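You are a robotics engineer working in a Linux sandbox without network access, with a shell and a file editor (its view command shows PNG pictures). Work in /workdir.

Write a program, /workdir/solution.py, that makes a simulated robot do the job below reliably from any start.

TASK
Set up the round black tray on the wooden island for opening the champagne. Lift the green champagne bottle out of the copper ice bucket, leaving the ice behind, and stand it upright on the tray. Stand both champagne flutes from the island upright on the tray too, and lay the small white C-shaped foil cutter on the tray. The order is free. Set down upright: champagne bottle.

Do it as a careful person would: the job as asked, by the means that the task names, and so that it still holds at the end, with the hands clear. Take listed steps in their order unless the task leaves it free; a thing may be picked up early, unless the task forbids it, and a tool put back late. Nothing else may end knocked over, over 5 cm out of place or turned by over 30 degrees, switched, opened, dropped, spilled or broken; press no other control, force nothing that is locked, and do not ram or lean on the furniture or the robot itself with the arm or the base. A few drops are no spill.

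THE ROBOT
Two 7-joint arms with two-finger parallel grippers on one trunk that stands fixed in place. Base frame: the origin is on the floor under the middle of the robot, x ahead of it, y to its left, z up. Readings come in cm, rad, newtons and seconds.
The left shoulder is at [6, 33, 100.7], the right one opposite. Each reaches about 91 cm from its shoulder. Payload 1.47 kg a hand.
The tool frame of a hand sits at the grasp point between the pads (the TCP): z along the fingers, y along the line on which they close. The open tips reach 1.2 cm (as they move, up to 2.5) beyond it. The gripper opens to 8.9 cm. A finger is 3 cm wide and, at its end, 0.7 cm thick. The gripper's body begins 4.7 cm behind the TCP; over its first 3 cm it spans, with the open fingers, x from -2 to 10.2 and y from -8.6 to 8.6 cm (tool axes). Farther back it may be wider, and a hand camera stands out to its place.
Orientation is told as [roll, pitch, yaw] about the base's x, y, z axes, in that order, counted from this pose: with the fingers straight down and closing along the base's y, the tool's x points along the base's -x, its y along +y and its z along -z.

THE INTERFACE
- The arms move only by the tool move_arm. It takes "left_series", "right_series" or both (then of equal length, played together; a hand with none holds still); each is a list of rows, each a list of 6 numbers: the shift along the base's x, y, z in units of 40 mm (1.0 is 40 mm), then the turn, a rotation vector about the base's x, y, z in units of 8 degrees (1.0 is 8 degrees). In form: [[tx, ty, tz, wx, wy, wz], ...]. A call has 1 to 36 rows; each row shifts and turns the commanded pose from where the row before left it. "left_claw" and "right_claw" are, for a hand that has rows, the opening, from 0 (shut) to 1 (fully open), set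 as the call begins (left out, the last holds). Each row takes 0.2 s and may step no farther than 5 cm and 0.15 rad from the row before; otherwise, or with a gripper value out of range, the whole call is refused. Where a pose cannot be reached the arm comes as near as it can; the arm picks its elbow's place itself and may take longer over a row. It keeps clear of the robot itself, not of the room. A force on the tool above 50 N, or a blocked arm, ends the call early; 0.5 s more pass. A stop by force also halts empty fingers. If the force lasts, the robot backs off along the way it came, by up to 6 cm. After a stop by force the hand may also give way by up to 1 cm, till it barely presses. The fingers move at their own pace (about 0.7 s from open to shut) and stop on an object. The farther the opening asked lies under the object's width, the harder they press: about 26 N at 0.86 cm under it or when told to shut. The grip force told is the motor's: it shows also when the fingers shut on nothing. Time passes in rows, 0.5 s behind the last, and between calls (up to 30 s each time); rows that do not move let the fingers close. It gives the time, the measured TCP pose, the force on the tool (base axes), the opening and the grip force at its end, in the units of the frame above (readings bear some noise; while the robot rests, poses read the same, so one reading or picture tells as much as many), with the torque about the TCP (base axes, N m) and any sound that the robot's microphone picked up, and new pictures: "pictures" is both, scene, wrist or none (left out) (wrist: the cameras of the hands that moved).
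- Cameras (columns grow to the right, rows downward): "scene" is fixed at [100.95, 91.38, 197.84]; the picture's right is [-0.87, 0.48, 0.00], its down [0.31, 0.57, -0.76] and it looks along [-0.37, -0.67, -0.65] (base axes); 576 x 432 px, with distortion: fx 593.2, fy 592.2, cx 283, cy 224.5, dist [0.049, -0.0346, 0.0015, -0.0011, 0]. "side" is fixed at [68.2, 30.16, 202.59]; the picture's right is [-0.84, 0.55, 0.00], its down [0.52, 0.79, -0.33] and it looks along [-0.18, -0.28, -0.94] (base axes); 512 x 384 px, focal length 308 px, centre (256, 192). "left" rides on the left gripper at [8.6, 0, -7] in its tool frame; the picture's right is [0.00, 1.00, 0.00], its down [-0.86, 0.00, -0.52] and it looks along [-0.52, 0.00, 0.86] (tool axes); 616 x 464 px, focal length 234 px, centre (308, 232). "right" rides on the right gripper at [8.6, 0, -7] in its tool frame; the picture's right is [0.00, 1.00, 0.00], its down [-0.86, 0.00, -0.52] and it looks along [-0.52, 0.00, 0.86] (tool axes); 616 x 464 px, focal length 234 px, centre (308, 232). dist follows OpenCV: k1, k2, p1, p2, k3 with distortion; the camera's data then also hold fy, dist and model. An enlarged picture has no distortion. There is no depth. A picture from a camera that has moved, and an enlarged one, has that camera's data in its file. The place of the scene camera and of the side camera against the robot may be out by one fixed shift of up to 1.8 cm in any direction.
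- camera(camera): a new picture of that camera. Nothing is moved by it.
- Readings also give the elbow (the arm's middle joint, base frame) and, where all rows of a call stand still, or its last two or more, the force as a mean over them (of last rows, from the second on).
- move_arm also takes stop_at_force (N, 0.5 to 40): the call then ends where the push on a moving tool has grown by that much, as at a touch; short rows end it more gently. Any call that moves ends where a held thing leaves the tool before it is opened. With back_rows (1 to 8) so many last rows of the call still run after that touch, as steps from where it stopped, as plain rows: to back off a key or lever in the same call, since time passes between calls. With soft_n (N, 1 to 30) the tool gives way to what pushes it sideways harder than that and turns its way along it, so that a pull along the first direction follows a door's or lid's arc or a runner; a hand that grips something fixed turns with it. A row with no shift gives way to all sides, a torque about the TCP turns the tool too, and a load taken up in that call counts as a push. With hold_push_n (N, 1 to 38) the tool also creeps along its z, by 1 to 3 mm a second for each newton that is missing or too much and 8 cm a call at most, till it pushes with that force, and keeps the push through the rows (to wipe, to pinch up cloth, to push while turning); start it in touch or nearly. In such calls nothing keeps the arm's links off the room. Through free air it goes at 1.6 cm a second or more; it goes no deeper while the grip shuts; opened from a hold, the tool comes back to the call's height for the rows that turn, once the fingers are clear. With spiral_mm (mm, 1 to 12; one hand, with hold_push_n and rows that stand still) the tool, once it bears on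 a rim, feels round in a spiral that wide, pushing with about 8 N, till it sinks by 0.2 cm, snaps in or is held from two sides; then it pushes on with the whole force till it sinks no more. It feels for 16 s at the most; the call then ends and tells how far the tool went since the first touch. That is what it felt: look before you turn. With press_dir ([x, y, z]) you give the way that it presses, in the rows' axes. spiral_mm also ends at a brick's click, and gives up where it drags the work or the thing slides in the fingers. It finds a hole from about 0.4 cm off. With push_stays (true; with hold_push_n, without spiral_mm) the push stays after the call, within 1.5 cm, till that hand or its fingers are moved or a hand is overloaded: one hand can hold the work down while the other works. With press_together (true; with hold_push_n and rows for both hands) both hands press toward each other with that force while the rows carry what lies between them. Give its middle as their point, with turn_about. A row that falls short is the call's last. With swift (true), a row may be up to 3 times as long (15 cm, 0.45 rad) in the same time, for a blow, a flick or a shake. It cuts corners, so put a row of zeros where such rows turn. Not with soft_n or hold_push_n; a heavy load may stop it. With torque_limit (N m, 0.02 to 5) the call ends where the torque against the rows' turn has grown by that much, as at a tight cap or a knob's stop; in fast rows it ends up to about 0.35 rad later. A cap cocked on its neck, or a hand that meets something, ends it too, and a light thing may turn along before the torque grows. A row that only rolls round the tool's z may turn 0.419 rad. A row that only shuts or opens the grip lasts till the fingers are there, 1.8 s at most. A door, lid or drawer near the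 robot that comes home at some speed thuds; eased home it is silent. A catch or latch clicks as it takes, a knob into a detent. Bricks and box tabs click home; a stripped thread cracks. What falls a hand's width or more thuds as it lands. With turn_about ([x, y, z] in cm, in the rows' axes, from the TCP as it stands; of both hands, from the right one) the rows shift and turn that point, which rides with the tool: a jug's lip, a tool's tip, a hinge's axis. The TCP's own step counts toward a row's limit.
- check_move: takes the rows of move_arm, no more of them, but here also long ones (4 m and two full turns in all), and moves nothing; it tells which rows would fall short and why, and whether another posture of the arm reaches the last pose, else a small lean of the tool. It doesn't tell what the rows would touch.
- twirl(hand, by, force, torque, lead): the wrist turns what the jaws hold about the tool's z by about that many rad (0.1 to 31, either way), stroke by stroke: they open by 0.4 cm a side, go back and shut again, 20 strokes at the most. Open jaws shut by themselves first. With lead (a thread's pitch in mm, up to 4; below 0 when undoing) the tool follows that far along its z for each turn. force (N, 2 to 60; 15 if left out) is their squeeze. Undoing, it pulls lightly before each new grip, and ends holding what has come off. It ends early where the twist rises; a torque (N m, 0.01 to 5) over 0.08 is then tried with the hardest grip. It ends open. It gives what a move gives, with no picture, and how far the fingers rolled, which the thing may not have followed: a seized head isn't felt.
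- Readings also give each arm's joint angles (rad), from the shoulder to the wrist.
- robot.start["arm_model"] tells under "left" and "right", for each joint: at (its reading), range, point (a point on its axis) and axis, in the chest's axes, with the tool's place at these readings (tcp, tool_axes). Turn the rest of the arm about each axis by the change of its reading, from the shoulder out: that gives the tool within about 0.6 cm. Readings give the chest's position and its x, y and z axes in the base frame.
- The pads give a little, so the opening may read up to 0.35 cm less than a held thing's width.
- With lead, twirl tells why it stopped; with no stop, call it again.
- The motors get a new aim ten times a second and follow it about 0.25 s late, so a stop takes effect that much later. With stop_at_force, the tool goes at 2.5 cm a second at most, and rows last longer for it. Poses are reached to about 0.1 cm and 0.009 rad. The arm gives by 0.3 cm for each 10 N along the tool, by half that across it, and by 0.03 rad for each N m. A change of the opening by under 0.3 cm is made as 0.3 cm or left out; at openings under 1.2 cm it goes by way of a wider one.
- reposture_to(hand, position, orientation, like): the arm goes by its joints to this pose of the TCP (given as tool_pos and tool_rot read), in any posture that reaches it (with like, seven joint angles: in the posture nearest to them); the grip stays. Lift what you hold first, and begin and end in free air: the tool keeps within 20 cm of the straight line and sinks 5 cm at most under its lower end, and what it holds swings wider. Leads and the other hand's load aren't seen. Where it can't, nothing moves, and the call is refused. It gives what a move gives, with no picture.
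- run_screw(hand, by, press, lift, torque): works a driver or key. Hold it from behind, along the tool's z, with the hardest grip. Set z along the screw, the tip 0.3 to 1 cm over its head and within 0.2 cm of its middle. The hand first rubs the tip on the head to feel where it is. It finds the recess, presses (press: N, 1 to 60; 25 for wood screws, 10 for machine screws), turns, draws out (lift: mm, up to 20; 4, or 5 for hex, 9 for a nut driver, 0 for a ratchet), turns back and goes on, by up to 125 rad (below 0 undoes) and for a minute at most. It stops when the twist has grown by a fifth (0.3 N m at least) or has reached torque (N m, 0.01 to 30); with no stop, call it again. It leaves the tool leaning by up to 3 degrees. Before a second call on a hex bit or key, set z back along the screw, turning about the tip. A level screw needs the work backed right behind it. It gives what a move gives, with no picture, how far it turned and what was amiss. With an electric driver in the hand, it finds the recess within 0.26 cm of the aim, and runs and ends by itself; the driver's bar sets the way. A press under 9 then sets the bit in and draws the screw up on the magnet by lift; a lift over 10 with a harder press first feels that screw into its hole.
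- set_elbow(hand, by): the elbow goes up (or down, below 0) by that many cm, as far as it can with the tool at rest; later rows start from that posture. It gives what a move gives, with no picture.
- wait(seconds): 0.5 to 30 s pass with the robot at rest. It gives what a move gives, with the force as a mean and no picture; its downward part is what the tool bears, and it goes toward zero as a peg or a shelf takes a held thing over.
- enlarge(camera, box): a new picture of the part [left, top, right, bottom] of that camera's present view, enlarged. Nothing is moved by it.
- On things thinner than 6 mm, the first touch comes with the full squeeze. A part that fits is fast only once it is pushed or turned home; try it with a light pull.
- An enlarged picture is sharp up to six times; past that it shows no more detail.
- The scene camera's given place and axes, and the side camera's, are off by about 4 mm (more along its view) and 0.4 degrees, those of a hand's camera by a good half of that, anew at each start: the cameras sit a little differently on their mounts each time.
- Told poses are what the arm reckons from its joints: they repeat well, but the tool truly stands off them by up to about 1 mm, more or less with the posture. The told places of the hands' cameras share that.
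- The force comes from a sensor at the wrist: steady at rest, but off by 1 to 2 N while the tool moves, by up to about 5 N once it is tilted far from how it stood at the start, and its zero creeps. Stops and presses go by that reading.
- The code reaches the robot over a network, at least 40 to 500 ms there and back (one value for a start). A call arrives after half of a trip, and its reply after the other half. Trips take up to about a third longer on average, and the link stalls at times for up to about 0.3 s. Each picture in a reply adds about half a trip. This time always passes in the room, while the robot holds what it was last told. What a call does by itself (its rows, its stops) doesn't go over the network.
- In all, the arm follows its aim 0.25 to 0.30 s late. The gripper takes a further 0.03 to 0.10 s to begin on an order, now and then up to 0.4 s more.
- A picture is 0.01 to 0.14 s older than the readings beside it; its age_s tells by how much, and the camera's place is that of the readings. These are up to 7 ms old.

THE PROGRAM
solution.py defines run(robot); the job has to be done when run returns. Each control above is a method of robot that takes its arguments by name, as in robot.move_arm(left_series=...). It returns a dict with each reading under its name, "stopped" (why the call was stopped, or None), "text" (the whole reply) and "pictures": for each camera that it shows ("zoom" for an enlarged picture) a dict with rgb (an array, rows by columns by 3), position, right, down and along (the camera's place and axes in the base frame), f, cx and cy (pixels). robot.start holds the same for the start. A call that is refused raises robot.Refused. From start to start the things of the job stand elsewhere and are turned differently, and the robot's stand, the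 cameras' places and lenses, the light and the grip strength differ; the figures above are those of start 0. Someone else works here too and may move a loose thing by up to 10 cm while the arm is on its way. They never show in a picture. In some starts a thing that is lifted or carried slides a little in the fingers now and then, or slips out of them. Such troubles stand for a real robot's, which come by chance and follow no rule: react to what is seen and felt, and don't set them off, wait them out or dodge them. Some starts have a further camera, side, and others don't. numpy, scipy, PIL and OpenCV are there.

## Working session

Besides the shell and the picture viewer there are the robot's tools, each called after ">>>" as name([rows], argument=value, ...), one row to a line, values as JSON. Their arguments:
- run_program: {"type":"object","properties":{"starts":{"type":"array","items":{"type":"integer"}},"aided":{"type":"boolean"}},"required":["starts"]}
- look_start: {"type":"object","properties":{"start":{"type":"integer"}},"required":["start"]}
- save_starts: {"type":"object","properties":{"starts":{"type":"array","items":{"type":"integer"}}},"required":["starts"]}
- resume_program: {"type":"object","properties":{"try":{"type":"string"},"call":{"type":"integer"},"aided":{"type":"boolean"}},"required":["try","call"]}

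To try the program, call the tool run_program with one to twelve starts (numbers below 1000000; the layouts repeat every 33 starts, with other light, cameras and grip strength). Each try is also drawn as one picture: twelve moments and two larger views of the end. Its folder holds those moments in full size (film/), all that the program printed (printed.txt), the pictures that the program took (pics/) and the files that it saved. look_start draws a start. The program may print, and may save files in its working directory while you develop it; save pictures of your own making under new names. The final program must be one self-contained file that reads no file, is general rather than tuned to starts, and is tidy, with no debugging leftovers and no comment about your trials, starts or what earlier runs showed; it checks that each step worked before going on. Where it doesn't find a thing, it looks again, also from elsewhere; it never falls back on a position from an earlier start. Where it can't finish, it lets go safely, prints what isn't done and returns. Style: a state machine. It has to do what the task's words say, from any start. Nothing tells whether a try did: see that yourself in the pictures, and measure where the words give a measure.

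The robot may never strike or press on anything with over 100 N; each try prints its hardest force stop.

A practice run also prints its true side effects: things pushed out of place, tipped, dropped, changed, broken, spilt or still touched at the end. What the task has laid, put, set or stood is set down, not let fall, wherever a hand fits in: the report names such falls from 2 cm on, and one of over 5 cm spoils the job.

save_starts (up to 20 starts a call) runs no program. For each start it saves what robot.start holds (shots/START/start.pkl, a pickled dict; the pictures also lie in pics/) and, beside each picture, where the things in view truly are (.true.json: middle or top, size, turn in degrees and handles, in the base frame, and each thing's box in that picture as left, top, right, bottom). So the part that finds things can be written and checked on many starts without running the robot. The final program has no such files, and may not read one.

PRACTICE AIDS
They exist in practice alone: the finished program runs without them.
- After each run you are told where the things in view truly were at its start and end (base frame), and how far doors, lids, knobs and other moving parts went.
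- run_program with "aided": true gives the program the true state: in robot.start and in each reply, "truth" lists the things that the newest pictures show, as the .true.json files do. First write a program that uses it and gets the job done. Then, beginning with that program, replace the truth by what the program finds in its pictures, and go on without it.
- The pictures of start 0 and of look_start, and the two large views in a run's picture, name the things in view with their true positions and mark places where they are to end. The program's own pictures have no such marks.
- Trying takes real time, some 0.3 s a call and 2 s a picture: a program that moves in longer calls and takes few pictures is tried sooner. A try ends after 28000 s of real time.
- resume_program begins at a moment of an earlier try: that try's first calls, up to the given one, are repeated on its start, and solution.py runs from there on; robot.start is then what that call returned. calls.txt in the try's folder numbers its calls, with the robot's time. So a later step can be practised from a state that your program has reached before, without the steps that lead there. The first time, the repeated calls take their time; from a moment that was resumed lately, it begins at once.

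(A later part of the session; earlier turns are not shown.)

```bash
cd /workdir && sed -n 520,1010p solution.py
```

```text
    def feel(self, up, force, step=0.3):
        """Moves up or down until the force on the hand changes, as at a touch; tells whether it did."""
        stopped = self.link.play({self.hand: self.rows([shifted(self.pose(), up=up)], step)}, stop_at_force=force)
        if 'left the tool' in str(stopped):
            raise Stuck(stopped)
        return bool(stopped)

    def wound(self, angle):
        return np.abs(self.read('joint angles')[[2, 4]]).max() > angle

    def unwind(self, pose):
        """Takes up the plain posture at this pose or a little above it, if the arm finds a way there."""
        orientation = Rotation.from_matrix(tool_axes(pose) @ DOWNWARD).as_euler('xyz').tolist()
        for goal in shifted(pose, up=np.arange(4)):
            with suppress(self.link.robot.Refused):
                self.link.now = self.link.robot.reposture_to(
                    hand=self.hand, position=goal[:3].tolist(), orientation=orientation, like=PLAIN_POSTURE)
                self.confirm(goal)
                break

    def set_gap(self, gap):
        self.link.play({self.hand: np.zeros((3, 6))}, **{f'{self.hand}_claw': float(np.clip(gap / FULL_GAP, 0, 1))})
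        return self.gap()


# ---------------------------------------------------------------- the job

class Job:
    """The state machine. Each state does one step, checks it and returns the next state."""

    def __init__(self, robot):
        self.link = Link(robot)
        self.arms = self.left, self.right = Arm(self.link, 'left'), Arm(self.link, 'right')
        self.tray = Thing(TRAY)
        self.things = [Thing(BOTTLE), Thing(FLUTE), Thing(FLUTE), Thing(CUTTER)]
        self.bucket = None
        self.arm, self.thing, self.grip = self.right, None, None
        self.holding, self.trail = False, []
        self.first_height = self.unloaded = self.carry_z = 0.0
        self.inspected, self.troubles = False, 0

    # What is known about the things

    def known(self, but=None):
        return [thing for thing in self.things if thing.place is not None and thing is not but]

    def standing(self):
        return self.known(self.thing if self.holding else None)

    def table(self):
        return self.tray.place[2]

    def on_tray(self, thing):
        return thing.place is not None and apart(thing.place, self.tray.place) < TRAY_INSIDE - thing.kind.foot

    def due(self, thing):
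        """A thing that was only put back on the tray is moved on to its spot while others still need the room."""
        in_the_way = (thing.put_back and apart(thing.place, self.wished_spot(thing)) > 4
                      and not all(map(self.on_tray, self.things)))
        return thing.seen and thing.tries < MOST_TRIES and (in_the_way or not self.on_tray(thing))

    def ground(self, place):
        return self.table() + TRAY_FLOOR * (apart(place, self.tray.place) < TRAY_INSIDE)

    def in_bucket(self, thing):
        return thing.kind is BOTTLE and thing.place[2] > self.table() + 4

    def carry_level(self, thing):
        return self.table() + thing.kind.hover + (BUCKET_HEIGHT if self.in_bucket(thing) else 0)

    def note(self, thing, place):
        if thing is self.tray and thing.place is not None:
            for rider in filter(self.on_tray, self.standing()):
                rider.place[:2] += place[:2] - thing.place[:2]
        thing.place, thing.seen = place, True
        if self.in_bucket(thing):
            self.bucket = place.copy()

    def identify(self, views):
        """Searches the whole work space; tells whether everything was found."""
        for thing in self.things:
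            thing.seen = False
        best = seek(views, TRAY, (62, -4, 87, 0), (40, 46, 15), 2)[0]
        if best.score < CERTAIN:
            return False
        self.note(self.tray, best.place)
        for kind, rise in ((BOTTLE, 6), (FLUTE, 0), (CUTTER, 0)):
            finds = seek(views, kind, (62, -5, self.table() + rise, 0), (44, 65, rise), 5)
            fits = [thing.fit(views, 0.5) for thing in self.known() if thing.kind is kind]
            finds += [Find(fit.place, fit.score + FAMILIAR) for fit in fits]
            for place, score in sorted(finds, key=lambda find: -find.score):
                missing = [thing for thing in self.things if thing.kind is kind and not thing.seen]
                free = all(apart(place, thing.place) > 5 for thing in self.things if thing.seen)
                if missing and free and score > CERTAIN:
                    self.note(min(missing, key=lambda t: 30 if t.place is None else apart(t.place, place)), place)
        return all(thing.seen for thing in self.things)

    def track(self, view):
        """Follows the things that are no longer where they were; tells whether there were any."""
        changed = False
        for thing in [self.tray] + self.standing():
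            kind = thing.kind
            if not view.shows(thing.place, kind.marks):
                continue
            here = thing.fit([view], 0.5)
            if here.score > CLEAR:
                continue
            others = [other.place for other in self.known(thing) if kind is not TRAY]
            for find in seek([view], kind, thing.place, (MOST_MOVED, MOST_MOVED, 0), 3):
                if find.score > max(CLEAR, 2 * here.score) and all(apart(find.place, other) > 5 for other in others):
                    self.note(thing, find.place)
                    changed = True
                    break
        return changed

    def measure(self, views):
        """Fits the chosen thing closely; tells whether the newest view shows it there."""
        kind = self.thing.kind
        place = self.thing.fit(views, 1.2).place
        if refine(views[-1:], kind.score, place, (0.3, 0.3, 0, 0), 0.15).score < FAINT:
            return False
        self.note(self.thing, place)
        return True

    def measure_held_flute(self, view):
        """Updates how far below the fingers the flute's foot hangs; tells whether it hangs upright."""
        pose = self.arm.pose()
        find = refine([view], View.flute, held_place(pose, self.grip) - (0, 0, 1.8, 0), (1.2, 1.2, 3.0, 0), 0.25)
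        if find.score > FAINT:
            self.grip[2] = pose[2] - find.place[2]
        return find.score > FAINT

    def gripped(self):
        low, high = self.thing.kind.gaps
        return low < self.arm.gap() < high

    def neck_slid(self):
        """The neck tapers, so a narrow gap tells that the bottle has slid down."""
        return self.thing.kind is BOTTLE and self.arm.gap() < GAP_NEAR_HOOD

    def hangs_well(self, view):
        """Tells whether the lifted thing is still in the hand about as it was taken."""
        well = self.gripped()
        if self.thing.kind is BOTTLE:
            well = well and self.arm.support() < self.unloaded - 6
        if self.thing.kind is FLUTE:
            well = well and self.measure_held_flute(view) and self.grip[2] < self.first_height + MOST_SLIDE
        self.thing.place = held_place(self.arm.pose(), self.grip)
        return well

    # Planning

    def nearness(self, sweep, part, gap, things, loaded=False):
        """Cost of each path, in a part of its legs, for coming near to the things with the arm or its load."""
        centres, radii = sweep.body(gap)
        if loaded and self.thing.kind.posts:
            drops = np.arange(0, self.grip[2] - 3, 3.5)
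            load = shifted(sweep.poses[..., None, :], -self.grip[0], -drops)
            centres = np.concatenate([centres, load[..., :3]], -2)
            radii = np.r_[radii, np.full(len(drops), self.thing.kind.foot)]
        posts = [(*thing.place[:2], radius, thing.place[2] + height)
                 for thing in things for radius, height in thing.kind.posts]
        if self.bucket is not None:
            posts.append((*self.bucket[:2], BUCKET_RADIUS, self.table() + BUCKET_HEIGHT))
        room = clearance(centres[part], radii, posts)
        cost = 0.4 * excess(5, room) ** 2 + 60 * excess(1, room)
        return cost.max((0, 1)) + cost.mean((0, 1))

    def route(self, goal, *beyond):
        """A path of the working hand to the goal, bent through two points to keep clear of the things
        and to arrive in a posture that is good for the work at the poses beyond."""
        start, random = self.arm.pose(), np.random.default_rng(0)
        best = np.linspace(start, goal, 4)
        spread = (10, 10, 0, 0.3, 0) if self.holding else (10, 10, 8, 0.3, 0.2)
        for scale in (1.0, 1.0, 0.6, 0.4, 0.25):
            paths = np.tile(best[:, None], (1, 100, 1))
            paths[1:3, 1:] += scale * random.normal(size=(2, 99, 5)) * spread
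            paths[..., 2] = np.maximum(paths[..., 2], min(start[2], goal[2]))
            paths[..., 4] = np.clip(paths[..., 4], min(start[4], goal[4]), max(start[4], goal[4], 1.0))
            sweep = Sweep(self.arm, *paths[1:], *beyond)
            near = self.nearness(sweep, np.s_[:3], self.arm.gap(), self.standing(), self.holding)
            length = np.linalg.norm(np.diff(paths, axis=0) * (1, 1, 1, 15, 15), axis=2).sum(0)
            cost = near + sweep.strain(np.s_[:]) + 0.6 * sweep.travel() + 0.03 * length
            if beyond:
                cost += self.nearness(sweep, np.s_[3:], self.thing.kind.opening, self.known(self.thing))
            best = paths[:, cost.argmin()]
        return best

    def wished_spot(self, thing):
        """The first of the thing's spots on the tray that no other thing has taken."""
        away = unit(self.tray.place[:2] - self.left.shoulder[:2])
        spots = self.tray.place[:2] + np.array(thing.kind.spots) @ [away, (-away[1], away[0])]
        return next((spot for spot in spots if all(apart(spot, other.place) > 8 for other in self.known(thing))),
                    spots[-1])

    def plan_grip(self, arm, thing):
        """The best grip on a thing, and its cost, which is higher while other things bar the way to the tray."""
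        kind, straight = thing.kind, arm.bearing(thing.place) - thing.place[3]
        if kind is CUTTER:
            twists = wrapped(np.array([0, 0, np.pi, np.pi]) - straight)
            grips = columns((0.6, 0.6, -0.6, -0.6), (2.2, -2.2, 2.2, -2.2), FINGERTIP, straight + twists, QUARTER)
            to_tray = apart(hand_pose(thing.place, grips), self.tray.place)
            cost = 0.3 * twists ** 2 + 0.5 * np.maximum(6 - np.abs(to_tray - TRAY.foot), 0) ** 2
        else:
            pitches = (0.0,) if kind is BOTTLE else (0.6, 0.9, 0.75, 0.45, 0.35, 0.25, 0.15, 0.05)
            twists, pitch = [values.ravel() for values in np.meshgrid(np.arange(-8, 9) * 0.15, pitches)]
            depth, height = (NECK_DEPTH, NECK_HEIGHT) if kind is BOTTLE else (BOWL_DEPTH, BOWL_HEIGHT)
            grips = columns(depth * np.cos(pitch), 0, height - depth * np.sin(pitch), straight + twists, pitch)
            cost = 3 * twists ** 2 + 4 * (pitch - pitches[0]) ** 2
        poses, spot = hand_pose(thing.place, grips), self.wished_spot(thing)
        lifted = shifted(poses, up=self.carry_level(thing) - thing.place[2])
        over_spot = shifted(columns(*spot, lifted[:, 2], arm.bearing(spot), lifted[:, 4]), grips[:, 0])
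        sweep = Sweep(arm, stand_off(kind, poses), poses, lifted, over_spot,
                      shifted(over_spot, up=self.table() - self.carry_level(thing)))
        cost = cost + sweep.strain([1, 2, 4]) + self.nearness(sweep, [1, 2], kind.opening, self.known(thing))
        waiting = [other for other in self.known(thing) if not self.on_tray(other)]
        barred = np.minimum(self.nearness(sweep, [3, 4], kind.opening, waiting), 15)
        return grips[cost.argmin()], (cost + barred)[cost.argmin()]

    def crowding(self, places):
        """How far the held thing, standing at these places, would reach into the room of the others."""
        return sum(np.maximum(self.thing.kind.foot + other.kind.foot + 1.5 - apart(places, other.place), 0)
                   for other in self.known(self.thing))

    def plan_spot(self):
        """The hand's pose that stands the held thing on a free spot of the tray."""
        kind = self.thing.kind
        wished = self.wished_spot(self.thing)
        offsets = np.mgrid[-10:11:2, -10:11:2].reshape(2, -1).T
        spots = np.vstack([wished, self.tray.place[:2] + offsets[np.hypot(*offsets.T) < TRAY_SPOTS]])[:, None]
        twists = np.arange(-6, 7) * (0.4 if kind is CUTTER else 0.15)
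        yaws = self.arm.bearing(spots) + twists - self.grip[3]
        poses = hand_pose(columns(spots[..., 0], spots[..., 1], self.table() + TRAY_FLOOR, yaws), self.grip)
        twisted = (0.3 if kind is CUTTER else 3) * twists ** 2
        cost = (0.8 * apart(spots, wished) + 30 * self.crowding(spots) + twisted).ravel()
        likely = np.argsort(cost)[:400]
        poses = poses.reshape(-1, 5)[likely]
        sweep = Sweep(self.arm, shifted(poses, up=self.carry_z - self.table()), poses, stand_off(kind, poses))
        near = self.nearness(sweep, [2], kind.opening, self.standing())
        return poses[np.argmin(cost[likely] + sweep.strain([1, 2]) + near)]

    def can_stand(self, place):
        """Tells whether there is clear, level ground for the held thing between its old place and the tray."""
        foot, tray = self.thing.kind.foot, self.tray.place
        corners = np.array([self.trail[0][:2], tray[:2] - TRAY.foot, tray[:2] + TRAY.foot])
        return (np.all((corners.min(0) - 1 < place[:2]) & (place[:2] < corners.max(0) + 1))
                and abs(apart(place, tray) - TRAY.foot + 0.5) > foot + 1.5 and not self.crowding(place)
                and (self.bucket is None or apart(place, self.bucket) > BUCKET_RADIUS + foot))

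    # Moves that several states share

    def fly(self, paths):
        """Moves hands high above the things, where it does no harm if they fall short."""
        stopped = self.link.play({arm.hand: arm.rows(path, 3.2) for arm, path in paths.items()})
        if stopped:
            raise Stuck(stopped)

    def park(self):
        """Takes the working hand to its lookout and unwinds the arm there."""
        goal = self.arm.lookout(TRAY_LOOKOUT)
        self.fly({self.arm: self.route(goal)[1:]})
        if self.arm.wound(0.5) and self.arm.pose()[2] > goal[2] - 3:
            self.arm.unwind(goal)

    def lower(self, floor):
        """Lowers the held thing toward a floor until it stands; tells whether it touched."""
        kind, height = self.thing.kind, self.arm.pose()[2] - self.grip[2] - floor
        if height > kind.hover + 1:
            self.arm.move(shifted(self.arm.pose(), up=kind.hover - height))
        return self.arm.feel(-min(height, kind.hover + 1) - 2.0, kind.touch)

    def take_weight_off(self):
        for _ in range(8):
            if self.arm.support() > self.unloaded - 1.0:
                break
            self.arm.move(shifted(self.arm.pose(), up=-0.2))

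    # States

    def unfold(self):
        """Raises both hands above all things before they turn."""
        paths = {}
        for arm in self.arms:
            pose, goal = arm.pose(), arm.lookout(NEAR_LOOKOUT)
            risen = np.r_[0.9 * pose[:2] + 0.1 * arm.shoulder[:2], goal[2] - 0.5, pose[3:]]
            paths[arm] = [risen, np.r_[goal[:3], pose[3:]]]
        self.fly(paths)
        return self.survey

    def survey(self):
        """Looks from lookout after lookout until everything is found."""
        if self.thing:
            self.park()
        views = []
        for number, lookouts in enumerate((NEAR_LOOKOUT, WIDE_LOOKOUT, TRAY_LOOKOUT) + SPARE_LOOKOUTS):
            self.fly({arm: [arm.lookout(lookouts)] for arm in self.arms})
            views += [arm.view() for arm in self.arms]
            if number >= 2 and self.identify(views):
                break
        self.fly({arm: [arm.lookout(TRAY_LOOKOUT)] for arm in self.arms})
        self.inspected = True
        return self.choose if self.tray.place is not None else self.finish

    def choose(self):
        """The bottle comes first, then whatever is easiest to get at."""
        waiting = list(filter(self.due, self.known()))
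        if not waiting:
            return self.finish if self.inspected else self.survey
        arm = self.right if waiting[0].kind is BOTTLE else self.left
        if arm is not self.arm or arm.wound(1.4):
            self.park()
        self.arm = arm
        self.thing = waiting[0] if arm is self.right else min(waiting, key=lambda thing: (
            self.plan_grip(arm, thing)[1] + 0.05 * apart(thing.place, arm.shoulder) * (thing.kind is FLUTE)))
        self.thing.tries += 1
        self.inspected = False
        return self.approach

    def approach(self):
        """Brings the open hand in front of the thing, with looks on the way."""
        self.grip, _ = self.plan_grip(self.arm, self.thing)
        if abs(self.arm.gap() - self.thing.kind.opening) > 0.3:
            self.arm.set_gap(self.thing.kind.opening)
        pose = hand_pose(self.thing.place, self.grip)
        lifted = shifted(pose, up=self.carry_level(self.thing) - self.thing.place[2])
        for leg in legs(self.route(stand_off(self.thing.kind, pose), pose, lifted), 16):
            self.arm.move(*leg, step=3.0)
            if self.track(self.arm.view()):
                return self.approach
        return self.close_in

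    def close_in(self):
        """Goes round the thing in short steps, measuring it before each."""
        kind, start, views = self.thing.kind, self.arm.pose(), []
        for share in (0.7, 0.4, 0.0):
            views.append(self.arm.view())
            changed = self.track(views[-1])
            if changed or not self.measure(views):
                self.arm.move(start)
                return self.choose if changed or len(views) > 1 else self.survey
            last = 0.25 if kind is CUTTER else 0.0
            self.arm.move(stand_off(kind, hand_pose(self.thing.place, self.grip), max(share, last)))
        return self.grasp

    def grasp(self):
        kind, arm = self.thing.kind, self.arm
        self.unloaded = arm.support()
        if kind is CUTTER:
            if not arm.feel(-6.0, 4.0):
                return self.release
            self.thing.place[2] = arm.pose()[2] - FINGERTIP
            arm.move(shifted(arm.pose(), up=0.25))
            self.grip[2] = FINGERTIP + 0.25
        arm.set_gap(kind.squeeze)
        taken = self.gripped()
        if taken and kind is FLUTE:
            taken = self.measure_held_flute(arm.view())
        if not taken:
            return self.release
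        if kind is BOTTLE:
            self.grip[0] = PALM_DEPTH
        place = self.thing.place = held_place(arm.pose(), self.grip)
        if not self.in_bucket(self.thing):
            self.tray.place[2] += place[2] - self.ground(place)
        self.carry_z = self.carry_level(self.thing)
        self.holding, self.trail, self.first_height = True, [place], self.grip[2]
        return self.lift

    def lift(self):
        """Lifts the thing a little to take up its weight, then fully, and checks the hold each time.
        While there are tries to spare, a jolt or a slight slide is reason enough to take it anew."""
        wary = self.thing.tries < MOST_TRIES / 2

        def steady():
            return self.hangs_well(self.arm.view()) and not (wary and self.neck_slid())
        self.arm.move(shifted(self.arm.pose(), up=2.0), step=0.6)
        if not steady():
            return self.put_back
        jolted = self.arm.feel(self.carry_z - self.thing.place[2], JOLT if wary else BLOW, step=0.5)
        return self.put_back if jolted or not steady() else self.carry

    def carry(self):
        """Carries the thing over its spot, checking the hold and the tray after each short leg."""
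        watcher = self.left if self.arm is self.right else self.right
        self.track(watcher.view())
        pose = self.plan_spot()
        above = np.r_[pose[:2], self.arm.pose()[2], pose[3:]]
        for leg in legs(self.route(above, pose, stand_off(self.thing.kind, pose)), 9):
            leg[:, 2] = self.carry_z + self.grip[2]
            self.arm.move(*leg)
            view = self.arm.view()
            if not self.hangs_well(view):
                return self.put_back
            self.trail.append(self.thing.place)
            if self.track(view):
                return self.carry
        return self.carry if self.track(watcher.view()) else self.set_down

    def set_down(self):
        floor = self.table() + TRAY_FLOOR
        touched = self.lower(floor)
        if not self.gripped():
            return self.release
        if not touched or self.arm.pose()[2] - self.grip[2] > floor + self.thing.kind.slack:
            self.thing.tries += 1
            self.arm.move(np.r_[self.arm.pose()[:2], self.carry_z + self.grip[2], self.arm.pose()[3:]])
            return self.carry if self.thing.tries < MOST_TRIES else self.put_back
        self.take_weight_off()
        self.thing.put_back = False
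        return self.release

    def put_back(self):
        """Stands a badly held thing on the nearest clear ground of the way it came, to take it anew."""
        self.thing.put_back = True
        if not self.gripped():
            return self.release
        place = held_place(self.arm.pose(), self.grip)
        while apart(place, self.trail[0]) > 1 and not self.can_stand(place):
            place = self.trail.pop() if len(self.trail) > 1 else self.trail[0]
            self.arm.move(hand_pose(np.r_[place[:2], self.carry_z, place[3]], self.grip), step=1.5)
        if self.lower(self.trail[0][2] if apart(place, self.trail[0]) <= 1 else self.ground(place)):
            self.take_weight_off()
        return self.release

    def release(self):
        """Opens the hand, draws it back and looks where the thing stands."""
        kind, arm = self.thing.kind, self.arm
        if self.holding:
            place = self.thing.place = held_place(arm.pose(), self.grip)
            place[2] = self.trail[0][2] if apart(place, self.trail[0]) < 3 else self.ground(place)
        self.holding = False
        arm.set_gap(kind.opening)
        arm.move(stand_off(kind, arm.pose()))
        view = arm.view()
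        self.track(view)
        return self.choose if self.measure([view]) else self.survey

    def finish(self):
        """Leaves nothing in the hands and tells what is not done."""
        with suppress(Stuck, self.link.robot.Refused):
            if self.holding and self.arm.feel(-30.0, self.thing.kind.touch):
                self.arm.set_gap(self.thing.kind.opening)
                self.arm.move(stand_off(self.thing.kind, self.arm.pose()), step=1.0)
        undone = [thing.kind.name for thing in self.things if not (thing.seen and self.on_tray(thing))]
        print('Not seen on the tray: ' + ', '.join(undone) if undone else 'The tray is set up.')

    def recover(self, state, trouble):
        """The state to go on with after a call was stopped or refused."""
        print(f'Trouble in {state.__name__}: {trouble}')
        self.troubles += 1
        if self.troubles > MOST_TROUBLES:
            return self.finish
        if self.holding:
            return self.put_back
        return self.survey if self.thing is None else self.choose


def run(robot):
    job = Job(robot)
    state = job.unfold
    for _ in range(MOST_STEPS):
        if state == job.finish:
            break
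        try:
            state = state()
        except (Stuck, robot.Refused) as trouble:
            state = job.recover(state, trouble)
    job.finish()
```

```bash
cd /workdir && ls | head -50; ls tries 2>/dev/null | tail -15; grep -ril "pop" --include=*.txt . 2>/dev/null | head
```

```text
dev
pics
runs
shots
solution.py
start0
./runs/018_start15/printed.txt
./runs/034_start114/printed.txt
./runs/026_start21/printed.txt
./runs/009_start7/debug.txt
./runs/009_start1/debug.txt
./runs/025_start21/debug.txt
./runs/025_start21/printed.txt
./runs/015_start15/printed.txt
./runs/014_start15/debug.txt
./runs/014_start15/printed.txt
```

>>> run_program(starts=[123,124,125,126,127,128,129,130,131,132,133,134])

```text
start 123: the program ran to its end; ended at 255 s after 175 calls; force stops 0; side effects: none; picture: runs/038_start123/film.png
truly, at the start (base frame, cm): champagne bottle middle [57.1, -39.0, 112.0], turned 90.0 degrees; round tray middle [69.0, 0.0, 89.2], turned 90.0 degrees; foil cutter middle [52.7, 35.6, 88.6], turned -27.0 degrees; champagne flute middle [63.9, 30.7, 102.3], turned -92.0 degrees; champagne flute middle [79.9, 33.8, 102.3], turned -84.0 degrees; foil hood middle [57.6, -38.9, 127.3], turned 90.0 degrees; right bucket ring handle middle [58.0, -27.2, 103.3], turned to 0.1 degrees (shut 0.0, open 150.0); foil cutter jaw middle [51.0, 33.1, 88.6], turned to -0.0 degrees (shut 0.0, open 22.0)
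truly, at the end (base frame, cm): champagne bottle middle [66.9, -9.6, 103.4], turned 64.0 degrees; round tray middle [69.0, 0.0, 89.2], turned 90.0 degrees; foil cutter middle [58.5, 2.8, 89.0], turned 6.0 degrees; champagne flute middle [78.7, -0.8, 102.7], turned -149.0 degrees; champagne flute middle [71.7, 9.4, 102.7], turned -105.0 degrees; right bucket ring handle middle [58.0, -27.2, 103.3], turned to 0.1 degrees (shut 0.0, open 150.0); foil hood middle [67.3, -9.7, 118.7], turned 64.0 degrees; left bucket ring handle middle [56.3, -51.5, 103.3], turned to -0.1 degrees (shut 0.0, open 150.0)
truly, parts that move: right bucket ring handle turns from 0 (shut) to 150 (open) degrees: 0.1 at the start, 0.1 to 0.1 on the way, 0.1 at the end; foil cutter jaw turns from 0 (shut) to 22 (open) degrees: -0 at the start, -0 to -0 on the way, -0 at the end; left bucket ring handle turns from 0 (shut) to 150 (open) degrees: -0.1 at the start, -0.1 to -0.1 on the way, -0.1 at the end; right island drawer slides from 0 (shut) to 330 (open) mm: 0 at the start, 0 to 0 on the way, 0 at the end
The tray is set up.

start 124: the program ran to its end; ended at 266 s after 198 calls; force stops 0; side effects: none; picture: runs/038_start124/film.png
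truly, at the start (base frame, cm): champagne bottle middle [57.1, -39.0, 112.0], turned 90.0 degrees; round tray middle [69.0, 0.0, 89.2], turned 90.0 degrees; foil cutter middle [62.7, 29.0, 88.6], turned 53.0 degrees; champagne flute middle [58.2, 38.8, 102.3], turned 4.0 degrees; champagne flute middle [79.5, 28.6, 102.3], turned 158.0 degrees; right bucket ring handle middle [58.0, -27.2, 103.3], turned to 0.1 degrees (shut 0.0, open 150.0); foil hood middle [57.6, -38.9, 127.3], turned 90.0 degrees; ice cube middle [52.9, -35.1, 94.8], turned -169.0 degrees; ice cube middle [56.0, -32.8, 94.8], turned -169.0 degrees; copper ice bucket middle [57.2, -39.3, 99.3], turned 86.0 degrees; ice cube middle [51.0, -39.1, 93.6], turned 99.0 degrees; ice cube middle [52.1, -42.7, 94.8], turned -170.0 degrees
truly, at the end (base frame, cm): champagne bottle middle [67.3, -7.4, 103.4], turned 121.0 degrees; round tray middle [69.0, 0.0, 89.2], turned 90.0 degrees; foil cutter middle [58.9, 3.5, 89.0], turned 17.0 degrees; champagne flute middle [78.4, 0.2, 102.7], turned -62.0 degrees; champagne flute middle [71.6, 10.3, 102.7], turned 145.0 degrees; right bucket ring handle middle [58.0, -27.2, 103.3], turned to 0.1 degrees (shut 0.0, open 150.0); foil hood middle [67.7, -7.1, 118.7], turned 121.0 degrees; left bucket ring handle middle [56.3, -51.5, 103.3], turned to -0.1 degrees (shut 0.0, open 150.0)
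truly, parts that move: right bucket ring handle turns from 0 (shut) to 150 (open) degrees: 0.1 at the start, 0.1 to 0.1 on the way, 0.1 at the end; left bucket ring handle turns from 0 (shut) to 150 (open) degrees: -0.1 at the start, -0.1 to -0.1 on the way, -0.1 at the end; foil cutter jaw turns from 0 (shut) to 22 (open) degrees: -0 at the start, -0 to -0 on the way, -0 at the end; right island drawer slides from 0 (shut) to 330 (open) mm: 0 at the start, 0 to 0 on the way, 0 at the end
The tray is set up.

start 125: the program ran to its end; ended at 271 s after 166 calls; force stops 0; side effects: none; picture: runs/038_start125/film.png
truly, at the start (base frame, cm): champagne bottle middle [52.1, -39.0, 112.0], turned 90.0 degrees; round tray middle [64.0, 0.0, 89.2], turned 90.0 degrees; foil cutter middle [43.2, 26.6, 88.6], turned -74.0 degrees; champagne flute middle [44.9, 36.9, 102.3], turned -56.0 degrees; champagne flute middle [66.8, 31.1, 102.3], turned 79.0 degrees; foil cutter jaw middle [40.3, 26.2, 88.6], turned to -0.0 degrees (shut 0.0, open 22.0); right bucket ring handle middle [53.1, -27.2, 103.3], turned to 0.1 degrees (shut 0.0, open 150.0); foil hood middle [52.6, -38.9, 127.3], turned 90.0 degrees
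truly, at the end (base frame, cm): champagne bottle middle [58.4, -7.6, 103.4], turned 122.0 degrees; round tray middle [64.0, 0.0, 89.2], turned 90.0 degrees; foil cutter middle [55.3, 4.8, 89.0], turned 45.0 degrees; champagne flute middle [73.2, -0.4, 102.7], turned -114.0 degrees; champagne flute middle [66.6, 9.9, 102.7], turned 60.0 degrees; foil hood middle [58.8, -7.2, 118.7], turned 122.0 degrees; right bucket ring handle middle [53.1, -27.2, 103.3], turned to 0.1 degrees (shut 0.0, open 150.0); left bucket ring handle middle [51.4, -51.4, 103.3], turned to -0.1 degrees (shut 0.0, open 150.0); copper ice bucket middle [52.2, -39.3, 99.3], turned 86.0 degrees; ice cube middle [47.9, -35.1, 94.8], turned -169.0 degrees
truly, parts that move: foil cutter jaw turns from 0 (shut) to 22 (open) degrees: -0 at the start, -0 to -0 on the way, -0 at the end; right bucket ring handle turns from 0 (shut) to 150 (open) degrees: 0.1 at the start, 0.1 to 0.1 on the way, 0.1 at the end; left bucket ring handle turns from 0 (shut) to 150 (open) degrees: -0.1 at the start, -0.1 to -0.1 on the way, -0.1 at the end; right island drawer slides from 0 (shut) to 330 (open) mm: 0 at the start, 0 to 0 on the way, 0 at the end
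The tray is set up.

start 126: the program ran to its end; ended at 241 s after 180 calls; force stops 0; side effects: none; picture: runs/038_start126/film.png
truly, at the start (base frame, cm): champagne bottle middle [57.1, -34.0, 112.0], turned 90.0 degrees; round tray middle [69.0, 5.0, 89.2], turned 90.0 degrees; foil cutter middle [56.1, 30.0, 88.6], turned 5.0 degrees; champagne flute middle [60.4, 46.2, 102.3], turned -51.0 degrees; champagne flute middle [80.9, 42.9, 102.3], turned -148.0 degrees; right bucket ring handle middle [58.1, -22.2, 103.3], turned to 0.1 degrees (shut 0.0, open 150.0); foil hood middle [57.6, -33.9, 127.3], turned 90.0 degrees; copper ice bucket middle [57.2, -34.3, 99.3], turned 86.0 degrees; foil cutter jaw middle [56.0, 27.0, 88.6], turned to -0.0 degrees (shut 0.0, open 22.0)
truly, at the end (base frame, cm): champagne bottle middle [68.2, -4.7, 103.4], turned 80.0 degrees; round tray middle [69.0, 5.0, 89.2], turned 90.0 degrees; foil cutter middle [59.9, 5.0, 89.0], turned 173.0 degrees; champagne flute middle [78.6, 4.9, 102.7], turned -104.0 degrees; champagne flute middle [70.9, 14.5, 102.7], turned -171.0 degrees; right bucket ring handle middle [58.1, -22.2, 103.3], turned to 0.1 degrees (shut 0.0, open 150.0); left bucket ring handle middle [56.4, -46.4, 103.3], turned to -0.1 degrees (shut 0.0, open 150.0); foil hood middle [68.6, -4.7, 118.7], turned 80.0 degrees; copper ice bucket middle [57.2, -34.3, 99.3], turned 86.0 degrees
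truly, parts that move: right bucket ring handle turns from 0 (shut) to 150 (open) degrees: 0.1 at the start, 0.1 to 0.1 on the way, 0.1 at the end; foil cutter jaw turns from 0 (shut) to 22 (open) degrees: -0 at the start, -0 to -0 on the way, -0 at the end; left bucket ring handle turns from 0 (shut) to 150 (open) degrees: -0.1 at the start, -0.1 to -0.1 on the way, -0.1 at the end; right island drawer slides from 0 (shut) to 330 (open) mm: 0 at the start, 0 to 0 on the way, 0 at the end
The tray is set up.

start 127: the program ran to its end; ended at 254 s after 170 calls; force stops 0; side effects: none; picture: runs/038_start127/film.png
truly, at the start (base frame, cm): champagne bottle middle [52.1, -44.0, 112.0], turned 90.0 degrees; round tray middle [64.0, -5.0, 89.2], turned 90.0 degrees; foil cutter middle [66.0, 17.6, 88.6], turned 43.0 degrees; champagne flute middle [46.6, 25.2, 102.3], turned -141.0 degrees; champagne flute middle [73.1, 33.8, 102.3], turned -157.0 degrees; right bucket ring handle middle [53.1, -32.2, 103.3], turned to 0.1 degrees (shut 0.0, open 150.0); foil hood middle [52.6, -43.9, 127.3], turned 90.0 degrees; copper ice bucket middle [52.2, -44.3, 99.3], turned 86.0 degrees
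truly, at the end (base frame, cm): champagne bottle middle [60.1, -14.4, 103.4], turned 123.0 degrees; round tray middle [64.0, -5.0, 89.2], turned 90.0 degrees; foil cutter middle [53.0, -1.3, 89.0], turned 53.0 degrees; champagne flute middle [72.7, -5.8, 102.7], turned 156.0 degrees; champagne flute middle [66.3, 4.7, 102.7], turned -173.0 degrees; foil hood middle [60.4, -14.0, 118.7], turned 123.0 degrees; right bucket ring handle middle [53.1, -32.2, 103.3], turned to 0.1 degrees (shut 0.0, open 150.0); copper ice bucket middle [52.2, -44.3, 99.3], turned 86.0 degrees
truly, parts that move: right bucket ring handle turns from 0 (shut) to 150 (open) degrees: 0.1 at the start, 0.1 to 0.1 on the way, 0.1 at the end; left bucket ring handle turns from 0 (shut) to 150 (open) degrees: -0.1 at the start, -0.1 to -0.1 on the way, -0.1 at the end; foil cutter jaw turns from 0 (shut) to 22 (open) degrees: -0 at the start, -0 to -0 on the way, -0 at the end; right island drawer slides from 0 (shut) to 330 (open) mm: 0 at the start, 0 to 0 on the way, 0 at the end
The tray is set up.

start 128: the program ran to its end; ended at 246 s after 170 calls; force stops 0; side effects: none; picture: runs/038_start128/film.png
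truly, at the start (base frame, cm): champagne bottle middle [52.1, -39.0, 112.0], turned 90.0 degrees; round tray middle [64.0, 0.0, 89.2], turned 90.0 degrees; foil cutter middle [46.9, 26.7, 88.6], turned -160.0 degrees; champagne flute middle [48.7, 36.1, 102.3], turned 66.0 degrees; champagne flute middle [60.1, 27.0, 102.3], turned 51.0 degrees; right bucket ring handle middle [53.0, -27.2, 103.3], turned to 0.1 degrees (shut 0.0, open 150.0); foil hood middle [52.6, -38.9, 127.3], turned 90.0 degrees; ice cube middle [51.0, -32.8, 94.8], turned -169.0 degrees
truly, at the end (base frame, cm): champagne bottle middle [59.9, -8.0, 103.4], turned 122.0 degrees; round tray middle [64.0, 0.0, 89.2], turned 90.0 degrees; foil cutter middle [55.7, 2.3, 89.0], turned -121.0 degrees; champagne flute middle [66.7, 9.6, 102.7], turned 40.0 degrees; champagne flute middle [74.0, -0.2, 102.7], turned 5.0 degrees; foil hood middle [60.3, -7.7, 118.7], turned 122.0 degrees; right bucket ring handle middle [53.0, -27.2, 103.3], turned to 0.1 degrees (shut 0.0, open 150.0); left bucket ring handle middle [51.3, -51.5, 103.3], turned to -0.1 degrees (shut 0.0, open 150.0); copper ice bucket middle [52.2, -39.3, 99.3], turned 86.0 degrees; ice cube middle [47.8, -35.1, 94.8], turned -169.0 degrees
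truly, parts that move: right bucket ring handle turns from 0 (shut) to 150 (open) degrees: 0.1 at the start, 0.1 to 0.1 on the way, 0.1 at the end; left bucket ring handle turns from 0 (shut) to 150 (open) degrees: -0.1 at the start, -0.1 to -0.1 on the way, -0.1 at the end; foil cutter jaw turns from 0 (shut) to 22 (open) degrees: -0 at the start, -0 to -0 on the way, -0 at the end; right island drawer slides from 0 (shut) to 330 (open) mm: 0 at the start, 0 to 0 on the way, 0 at the end
Trouble in lift: stopped in row 6 (left hand): the held thing left the tool; the commanded pose is now the measured one
The tray is set up.

start 129: the program ran to its end; ended at 294 s after 157 calls; force stops 0; side effects: none; picture: runs/038_start129/film.png
truly, at the start (base frame, cm): champagne bottle middle [62.1, -34.0, 112.0], turned 90.0 degrees; round tray middle [74.0, 5.0, 89.2], turned 90.0 degrees; foil cutter middle [54.8, 19.3, 88.6], turned 90.0 degrees; champagne flute middle [73.2, 36.5, 102.3], turned -74.0 degrees; champagne flute middle [85.2, 33.1, 102.3], turned -119.0 degrees; right bucket ring handle middle [63.0, -22.2, 103.3], turned to 0.1 degrees (shut 0.0, open 150.0); foil hood middle [62.6, -33.9, 127.3], turned 90.0 degrees; foil cutter jaw middle [57.8, 18.9, 88.6], turned to -0.0 degrees (shut 0.0, open 22.0)
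truly, at the end (base frame, cm): champagne bottle middle [73.0, -4.2, 103.4], turned 106.0 degrees; round tray middle [74.0, 5.0, 89.2], turned 90.0 degrees; foil cutter middle [63.1, 6.3, 89.0], turned 83.0 degrees; champagne flute middle [83.6, 5.7, 102.7], turned -114.0 degrees; champagne flute middle [75.5, 15.3, 102.7], turned -134.0 degrees; right bucket ring handle middle [63.0, -22.2, 103.3], turned to 0.1 degrees (shut 0.0, open 150.0)
truly, parts that move: right bucket ring handle turns from 0 (shut) to 150 (open) degrees: 0.1 at the start, 0.1 to 0.1 on the way, 0.1 at the end; foil cutter jaw turns from 0 (shut) to 22 (open) degrees: -0 at the start, -0 to -0 on the way, -0 at the end; left bucket ring handle turns from 0 (shut) to 150 (open) degrees: -0.1 at the start, -0.1 to -0.1 on the way, -0.1 at the end; right island drawer slides from 0 (shut) to 330 (open) mm: 0 at the start, 0 to 0 on the way, 0 at the end
The tray is set up.

start 130: the program ran to its end; ended at 269 s after 164 calls; force stops 0; side effects: none; picture: runs/038_start130/film.png
truly, at the start (base frame, cm): champagne bottle middle [62.1, -44.0, 112.0], turned 90.0 degrees; round tray middle [74.0, -5.0, 89.2], turned 90.0 degrees; foil cutter middle [57.1, 18.5, 88.6], turned 117.0 degrees; champagne flute middle [72.1, 23.3, 102.3], turned -8.0 degrees; champagne flute middle [86.5, 33.8, 102.3], turned -174.0 degrees; foil cutter jaw middle [59.9, 19.4, 88.6], turned to -0.0 degrees (shut 0.0, open 22.0)
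truly, at the end (base frame, cm): champagne bottle middle [71.3, -14.3, 103.4], turned 78.0 degrees; round tray middle [74.0, -5.0, 89.2], turned 90.0 degrees; foil cutter middle [62.7, -2.6, 89.0], turned 67.0 degrees; champagne flute middle [81.8, -3.2, 102.7], turned -25.0 degrees; champagne flute middle [76.2, 4.5, 102.7], turned 155.0 degrees; foil hood middle [71.8, -14.2, 118.7], turned 78.0 degrees; right bucket ring handle middle [63.0, -32.2, 103.3], turned to 0.1 degrees (shut 0.0, open 150.0)
truly, parts that move: foil cutter jaw turns from 0 (shut) to 22 (open) degrees: -0 at the start, -0 to -0 on the way, -0 at the end; right bucket ring handle turns from 0 (shut) to 150 (open) degrees: 0.1 at the start, 0.1 to 0.1 on the way, 0.1 at the end; right island drawer slides from 0 (shut) to 330 (open) mm: 0 at the start, 0 to 0 on the way, 0 at the end
The tray is set up.

start 131: the program ran to its end; ended at 287 s after 154 calls; force stops 0; side effects: none; picture: runs/038_start131/film.png
truly, at the start (base frame, cm): champagne bottle middle [57.1, -34.0, 112.0], turned 90.0 degrees; round tray middle [69.0, 5.0, 89.2], turned 90.0 degrees; foil cutter middle [50.7, 40.4, 88.6], turned -115.0 degrees; champagne flute middle [48.9, 29.8, 102.3], turned -44.0 degrees; champagne flute middle [71.0, 30.5, 102.3], turned -146.0 degrees; foil hood middle [57.6, -33.9, 127.3], turned 90.0 degrees; right bucket ring handle middle [58.0, -22.2, 103.3], turned to 0.1 degrees (shut 0.0, open 150.0); foil cutter jaw middle [48.1, 42.1, 88.6], turned to -0.0 degrees (shut 0.0, open 22.0)
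truly, at the end (base frame, cm): champagne bottle middle [67.5, -4.9, 103.4], turned 62.0 degrees; round tray middle [69.0, 5.0, 89.2], turned 90.0 degrees; foil cutter middle [59.9, 5.4, 89.0], turned -172.0 degrees; champagne flute middle [78.6, 5.3, 102.7], turned -86.0 degrees; champagne flute middle [70.8, 14.8, 102.7], turned -160.0 degrees; right bucket ring handle middle [58.0, -22.2, 103.3], turned to 0.1 degrees (shut 0.0, open 150.0); left bucket ring handle middle [56.3, -46.5, 103.3], turned to -0.1 degrees (shut 0.0, open 150.0); foil hood middle [68.0, -5.0, 118.7], turned 62.0 degrees; copper ice bucket middle [57.2, -34.3, 99.3], turned 86.0 degrees
truly, parts that move: right bucket ring handle turns from 0 (shut) to 150 (open) degrees: 0.1 at the start, 0.1 to 0.1 on the way, 0.1 at the end; foil cutter jaw turns from 0 (shut) to 22 (open) degrees: -0 at the start, -0 to -0 on the way, -0 at the end; left bucket ring handle turns from 0 (shut) to 150 (open) degrees: -0.1 at the start, -0.1 to -0.1 on the way, -0.1 at the end; right island drawer slides from 0 (shut) to 330 (open) mm: 0 at the start, 0 to 0 on the way, 0 at the end
The tray is set up.

start 132: the program ran to its end; ended at 273 s after 176 calls; force stops 0; side effects: none; picture: runs/038_start132/film.png
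truly, at the start (base frame, cm): champagne bottle middle [62.1, -34.0, 112.0], turned 90.0 degrees; round tray middle [74.0, 5.0, 89.2], turned 90.0 degrees; foil cutter middle [54.8, 19.3, 88.6], turned 90.0 degrees; champagne flute middle [56.0, 39.0, 102.3], turned -168.0 degrees; champagne flute middle [75.4, 37.4, 102.3], turned -120.0 degrees; foil hood middle [62.6, -33.9, 127.3], turned 90.0 degrees; right bucket ring handle middle [63.0, -22.2, 103.3], turned to 0.1 degrees (shut 0.0, open 150.0); ice cube middle [57.9, -30.1, 94.8], turned -169.0 degrees; ice cube middle [61.0, -27.8, 94.8], turned -169.0 degrees; ice cube middle [56.0, -34.1, 93.6], turned 99.0 degrees; foil cutter jaw middle [57.8, 18.9, 88.6], turned to -0.0 degrees (shut 0.0, open 22.0); copper ice bucket middle [62.2, -34.3, 99.3], turned 86.0 degrees
truly, at the end (base frame, cm): champagne bottle middle [72.8, -4.6, 103.4], turned 95.0 degrees; round tray middle [74.0, 5.0, 89.2], turned 90.0 degrees; foil cutter middle [65.3, 6.8, 89.0], turned -94.0 degrees; champagne flute middle [83.4, 5.7, 102.7], turned 157.0 degrees; champagne flute middle [75.3, 15.1, 102.7], turned -138.0 degrees; right bucket ring handle middle [63.0, -22.2, 103.3], turned to 0.1 degrees (shut 0.0, open 150.0)
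truly, parts that move: right bucket ring handle turns from 0 (shut) to 150 (open) degrees: 0.1 at the start, 0.1 to 0.1 on the way, 0.1 at the end; foil cutter jaw turns from 0 (shut) to 22 (open) degrees: -0 at the start, -0 to -0 on the way, -0 at the end; left bucket ring handle turns from 0 (shut) to 150 (open) degrees: -0.1 at the start, -0.1 to -0.1 on the way, -0.1 at the end; right island drawer slides from 0 (shut) to 330 (open) mm: 0 at the start, 0 to 0 on the way, 0 at the end
The tray is set up.

start 133: the program ran to its end; ended at 264 s after 181 calls; force stops 0; side effects: none; picture: runs/038_start133/film.png
truly, at the start (base frame, cm): champagne bottle middle [57.1, -39.0, 112.0], turned 90.0 degrees; round tray middle [69.0, 0.0, 89.2], turned 90.0 degrees; foil cutter middle [54.5, 24.0, 88.6], turned -65.0 degrees; champagne flute middle [54.7, 41.0, 102.3], turned 3.0 degrees; champagne flute middle [87.6, 37.7, 102.3], turned 33.0 degrees; foil cutter jaw middle [51.6, 23.1, 88.6], turned to -0.0 degrees (shut 0.0, open 22.0); right bucket ring handle middle [58.1, -27.2, 103.3], turned to 0.1 degrees (shut 0.0, open 150.0); foil hood middle [57.6, -38.9, 127.3], turned 90.0 degrees
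truly, at the end (base frame, cm): champagne bottle middle [66.7, -9.2, 103.4], turned 67.0 degrees; round tray middle [69.0, 0.0, 89.2], turned 90.0 degrees; foil cutter middle [58.3, 3.5, 89.0], turned -4.0 degrees; champagne flute middle [78.3, -0.3, 102.7], turned -57.0 degrees; champagne flute middle [71.3, 10.0, 102.7], turned 18.0 degrees; right bucket ring handle middle [58.1, -27.2, 103.3], turned to 0.1 degrees (shut 0.0, open 150.0); foil hood middle [67.2, -9.3, 118.7], turned 67.0 degrees; left bucket ring handle middle [56.4, -51.4, 103.3], turned to -0.1 degrees (shut 0.0, open 150.0)
truly, parts that move: foil cutter jaw turns from 0 (shut) to 22 (open) degrees: -0 at the start, -0 to -0 on the way, -0 at the end; right bucket ring handle turns from 0 (shut) to 150 (open) degrees: 0.1 at the start, 0.1 to 0.1 on the way, 0.1 at the end; left bucket ring handle turns from 0 (shut) to 150 (open) degrees: -0.1 at the start, -0.1 to -0.1 on the way, -0.1 at the end; right island drawer slides from 0 (shut) to 330 (open) mm: 0 at the start, 0 to 0 on the way, 0 at the end
Trouble in lift: stopped in row 6 (left hand): the held thing left the tool; the commanded pose is now the measured one
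The tray is set up.

start 134: the program ran to its end; ended at 296 s after 199 calls; force stops 0; side effects: none; picture: runs/038_start134/film.png
truly, at the start (base frame, cm): champagne bottle middle [57.1, -39.0, 112.0], turned 90.0 degrees; round tray middle [69.0, 0.0, 89.2], turned 90.0 degrees; foil cutter middle [47.3, 23.5, 88.6], turned 134.0 degrees; champagne flute middle [76.5, 33.9, 102.3], turned 105.0 degrees; champagne flute middle [64.7, 41.0, 102.3], turned -59.0 degrees; right bucket ring handle middle [58.1, -27.2, 103.3], turned to 0.1 degrees (shut 0.0, open 150.0); foil hood middle [57.6, -38.9, 127.3], turned 90.0 degrees
truly, at the end (base frame, cm): champagne bottle middle [66.6, -9.3, 103.4], turned 67.0 degrees; round tray middle [69.0, 0.0, 89.2], turned 90.0 degrees; foil cutter middle [59.2, 0.8, 89.0], turned 167.0 degrees; champagne flute middle [70.9, 10.0, 102.7], turned 85.0 degrees; champagne flute middle [78.4, -0.2, 102.7], turned -109.0 degrees; right bucket ring handle middle [58.1, -27.2, 103.3], turned to 0.1 degrees (shut 0.0, open 150.0); foil hood middle [67.1, -9.4, 118.7], turned 67.0 degrees; left bucket ring handle middle [56.4, -51.4, 103.3], turned to -0.1 degrees (shut 0.0, open 150.0)
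truly, parts that move: right bucket ring handle turns from 0 (shut) to 150 (open) degrees: 0.1 at the start, 0.1 to 0.1 on the way, 0.1 at the end; left bucket ring handle turns from 0 (shut) to 150 (open) degrees: -0.1 at the start, -0.1 to -0.1 on the way, -0.1 at the end; foil cutter jaw turns from 0 (shut) to 22 (open) degrees: -0 at the start, -0 to -0 on the way, -0 at the end; right island drawer slides from 0 (shut) to 330 (open) mm: 0 at the start, 0 to 0 on the way, 0 at the end
Trouble in carry: stopped in row 5 (left hand): the held thing left the tool; the commanded pose is now the measured one
Trouble in lift: stopped in row 6 (left hand): the held thing left the tool; the commanded pose is now the measured one
The tray is set up.
```

```bash
cd /workdir && cmp dev/core.py solution.py && echo same; for s in 128 133 134; do echo "== $s"; cat runs/038_start$s/printed.txt; ls runs/038_start$s; done; head -5 runs/038_start134/calls.txt | cut -c1-300; grep -n -i "left the tool\|thud\|pop\|sound" runs/038_start*/calls.txt | cut -c1-300
```

```text
same
== 128
Trouble in lift: stopped in row 6 (left hand): the held thing left the tool; the commanded pose is now the measured one
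The tray is set up.
calls.txt
film
film.png
pics
printed.txt
solution.py
== 133
Trouble in lift: stopped in row 6 (left hand): the held thing left the tool; the commanded pose is now the measured one
The tray is set up.
calls.txt
film
film.png
pics
printed.txt
solution.py
== 134
Trouble in carry: stopped in row 5 (left hand): the held thing left the tool; the commanded pose is now the measured one
Trouble in lift: stopped in row 6 (left hand): the held thing left the tool; the commanded pose is now the measured one
The tray is set up.
calls.txt
film
film.png
pics
printed.txt
solution.py
1 2.9 s move_arm
2 8.8 s move_arm
3 9.0 s camera
4 9.3 s camera
5 12.4 s move_arm
```

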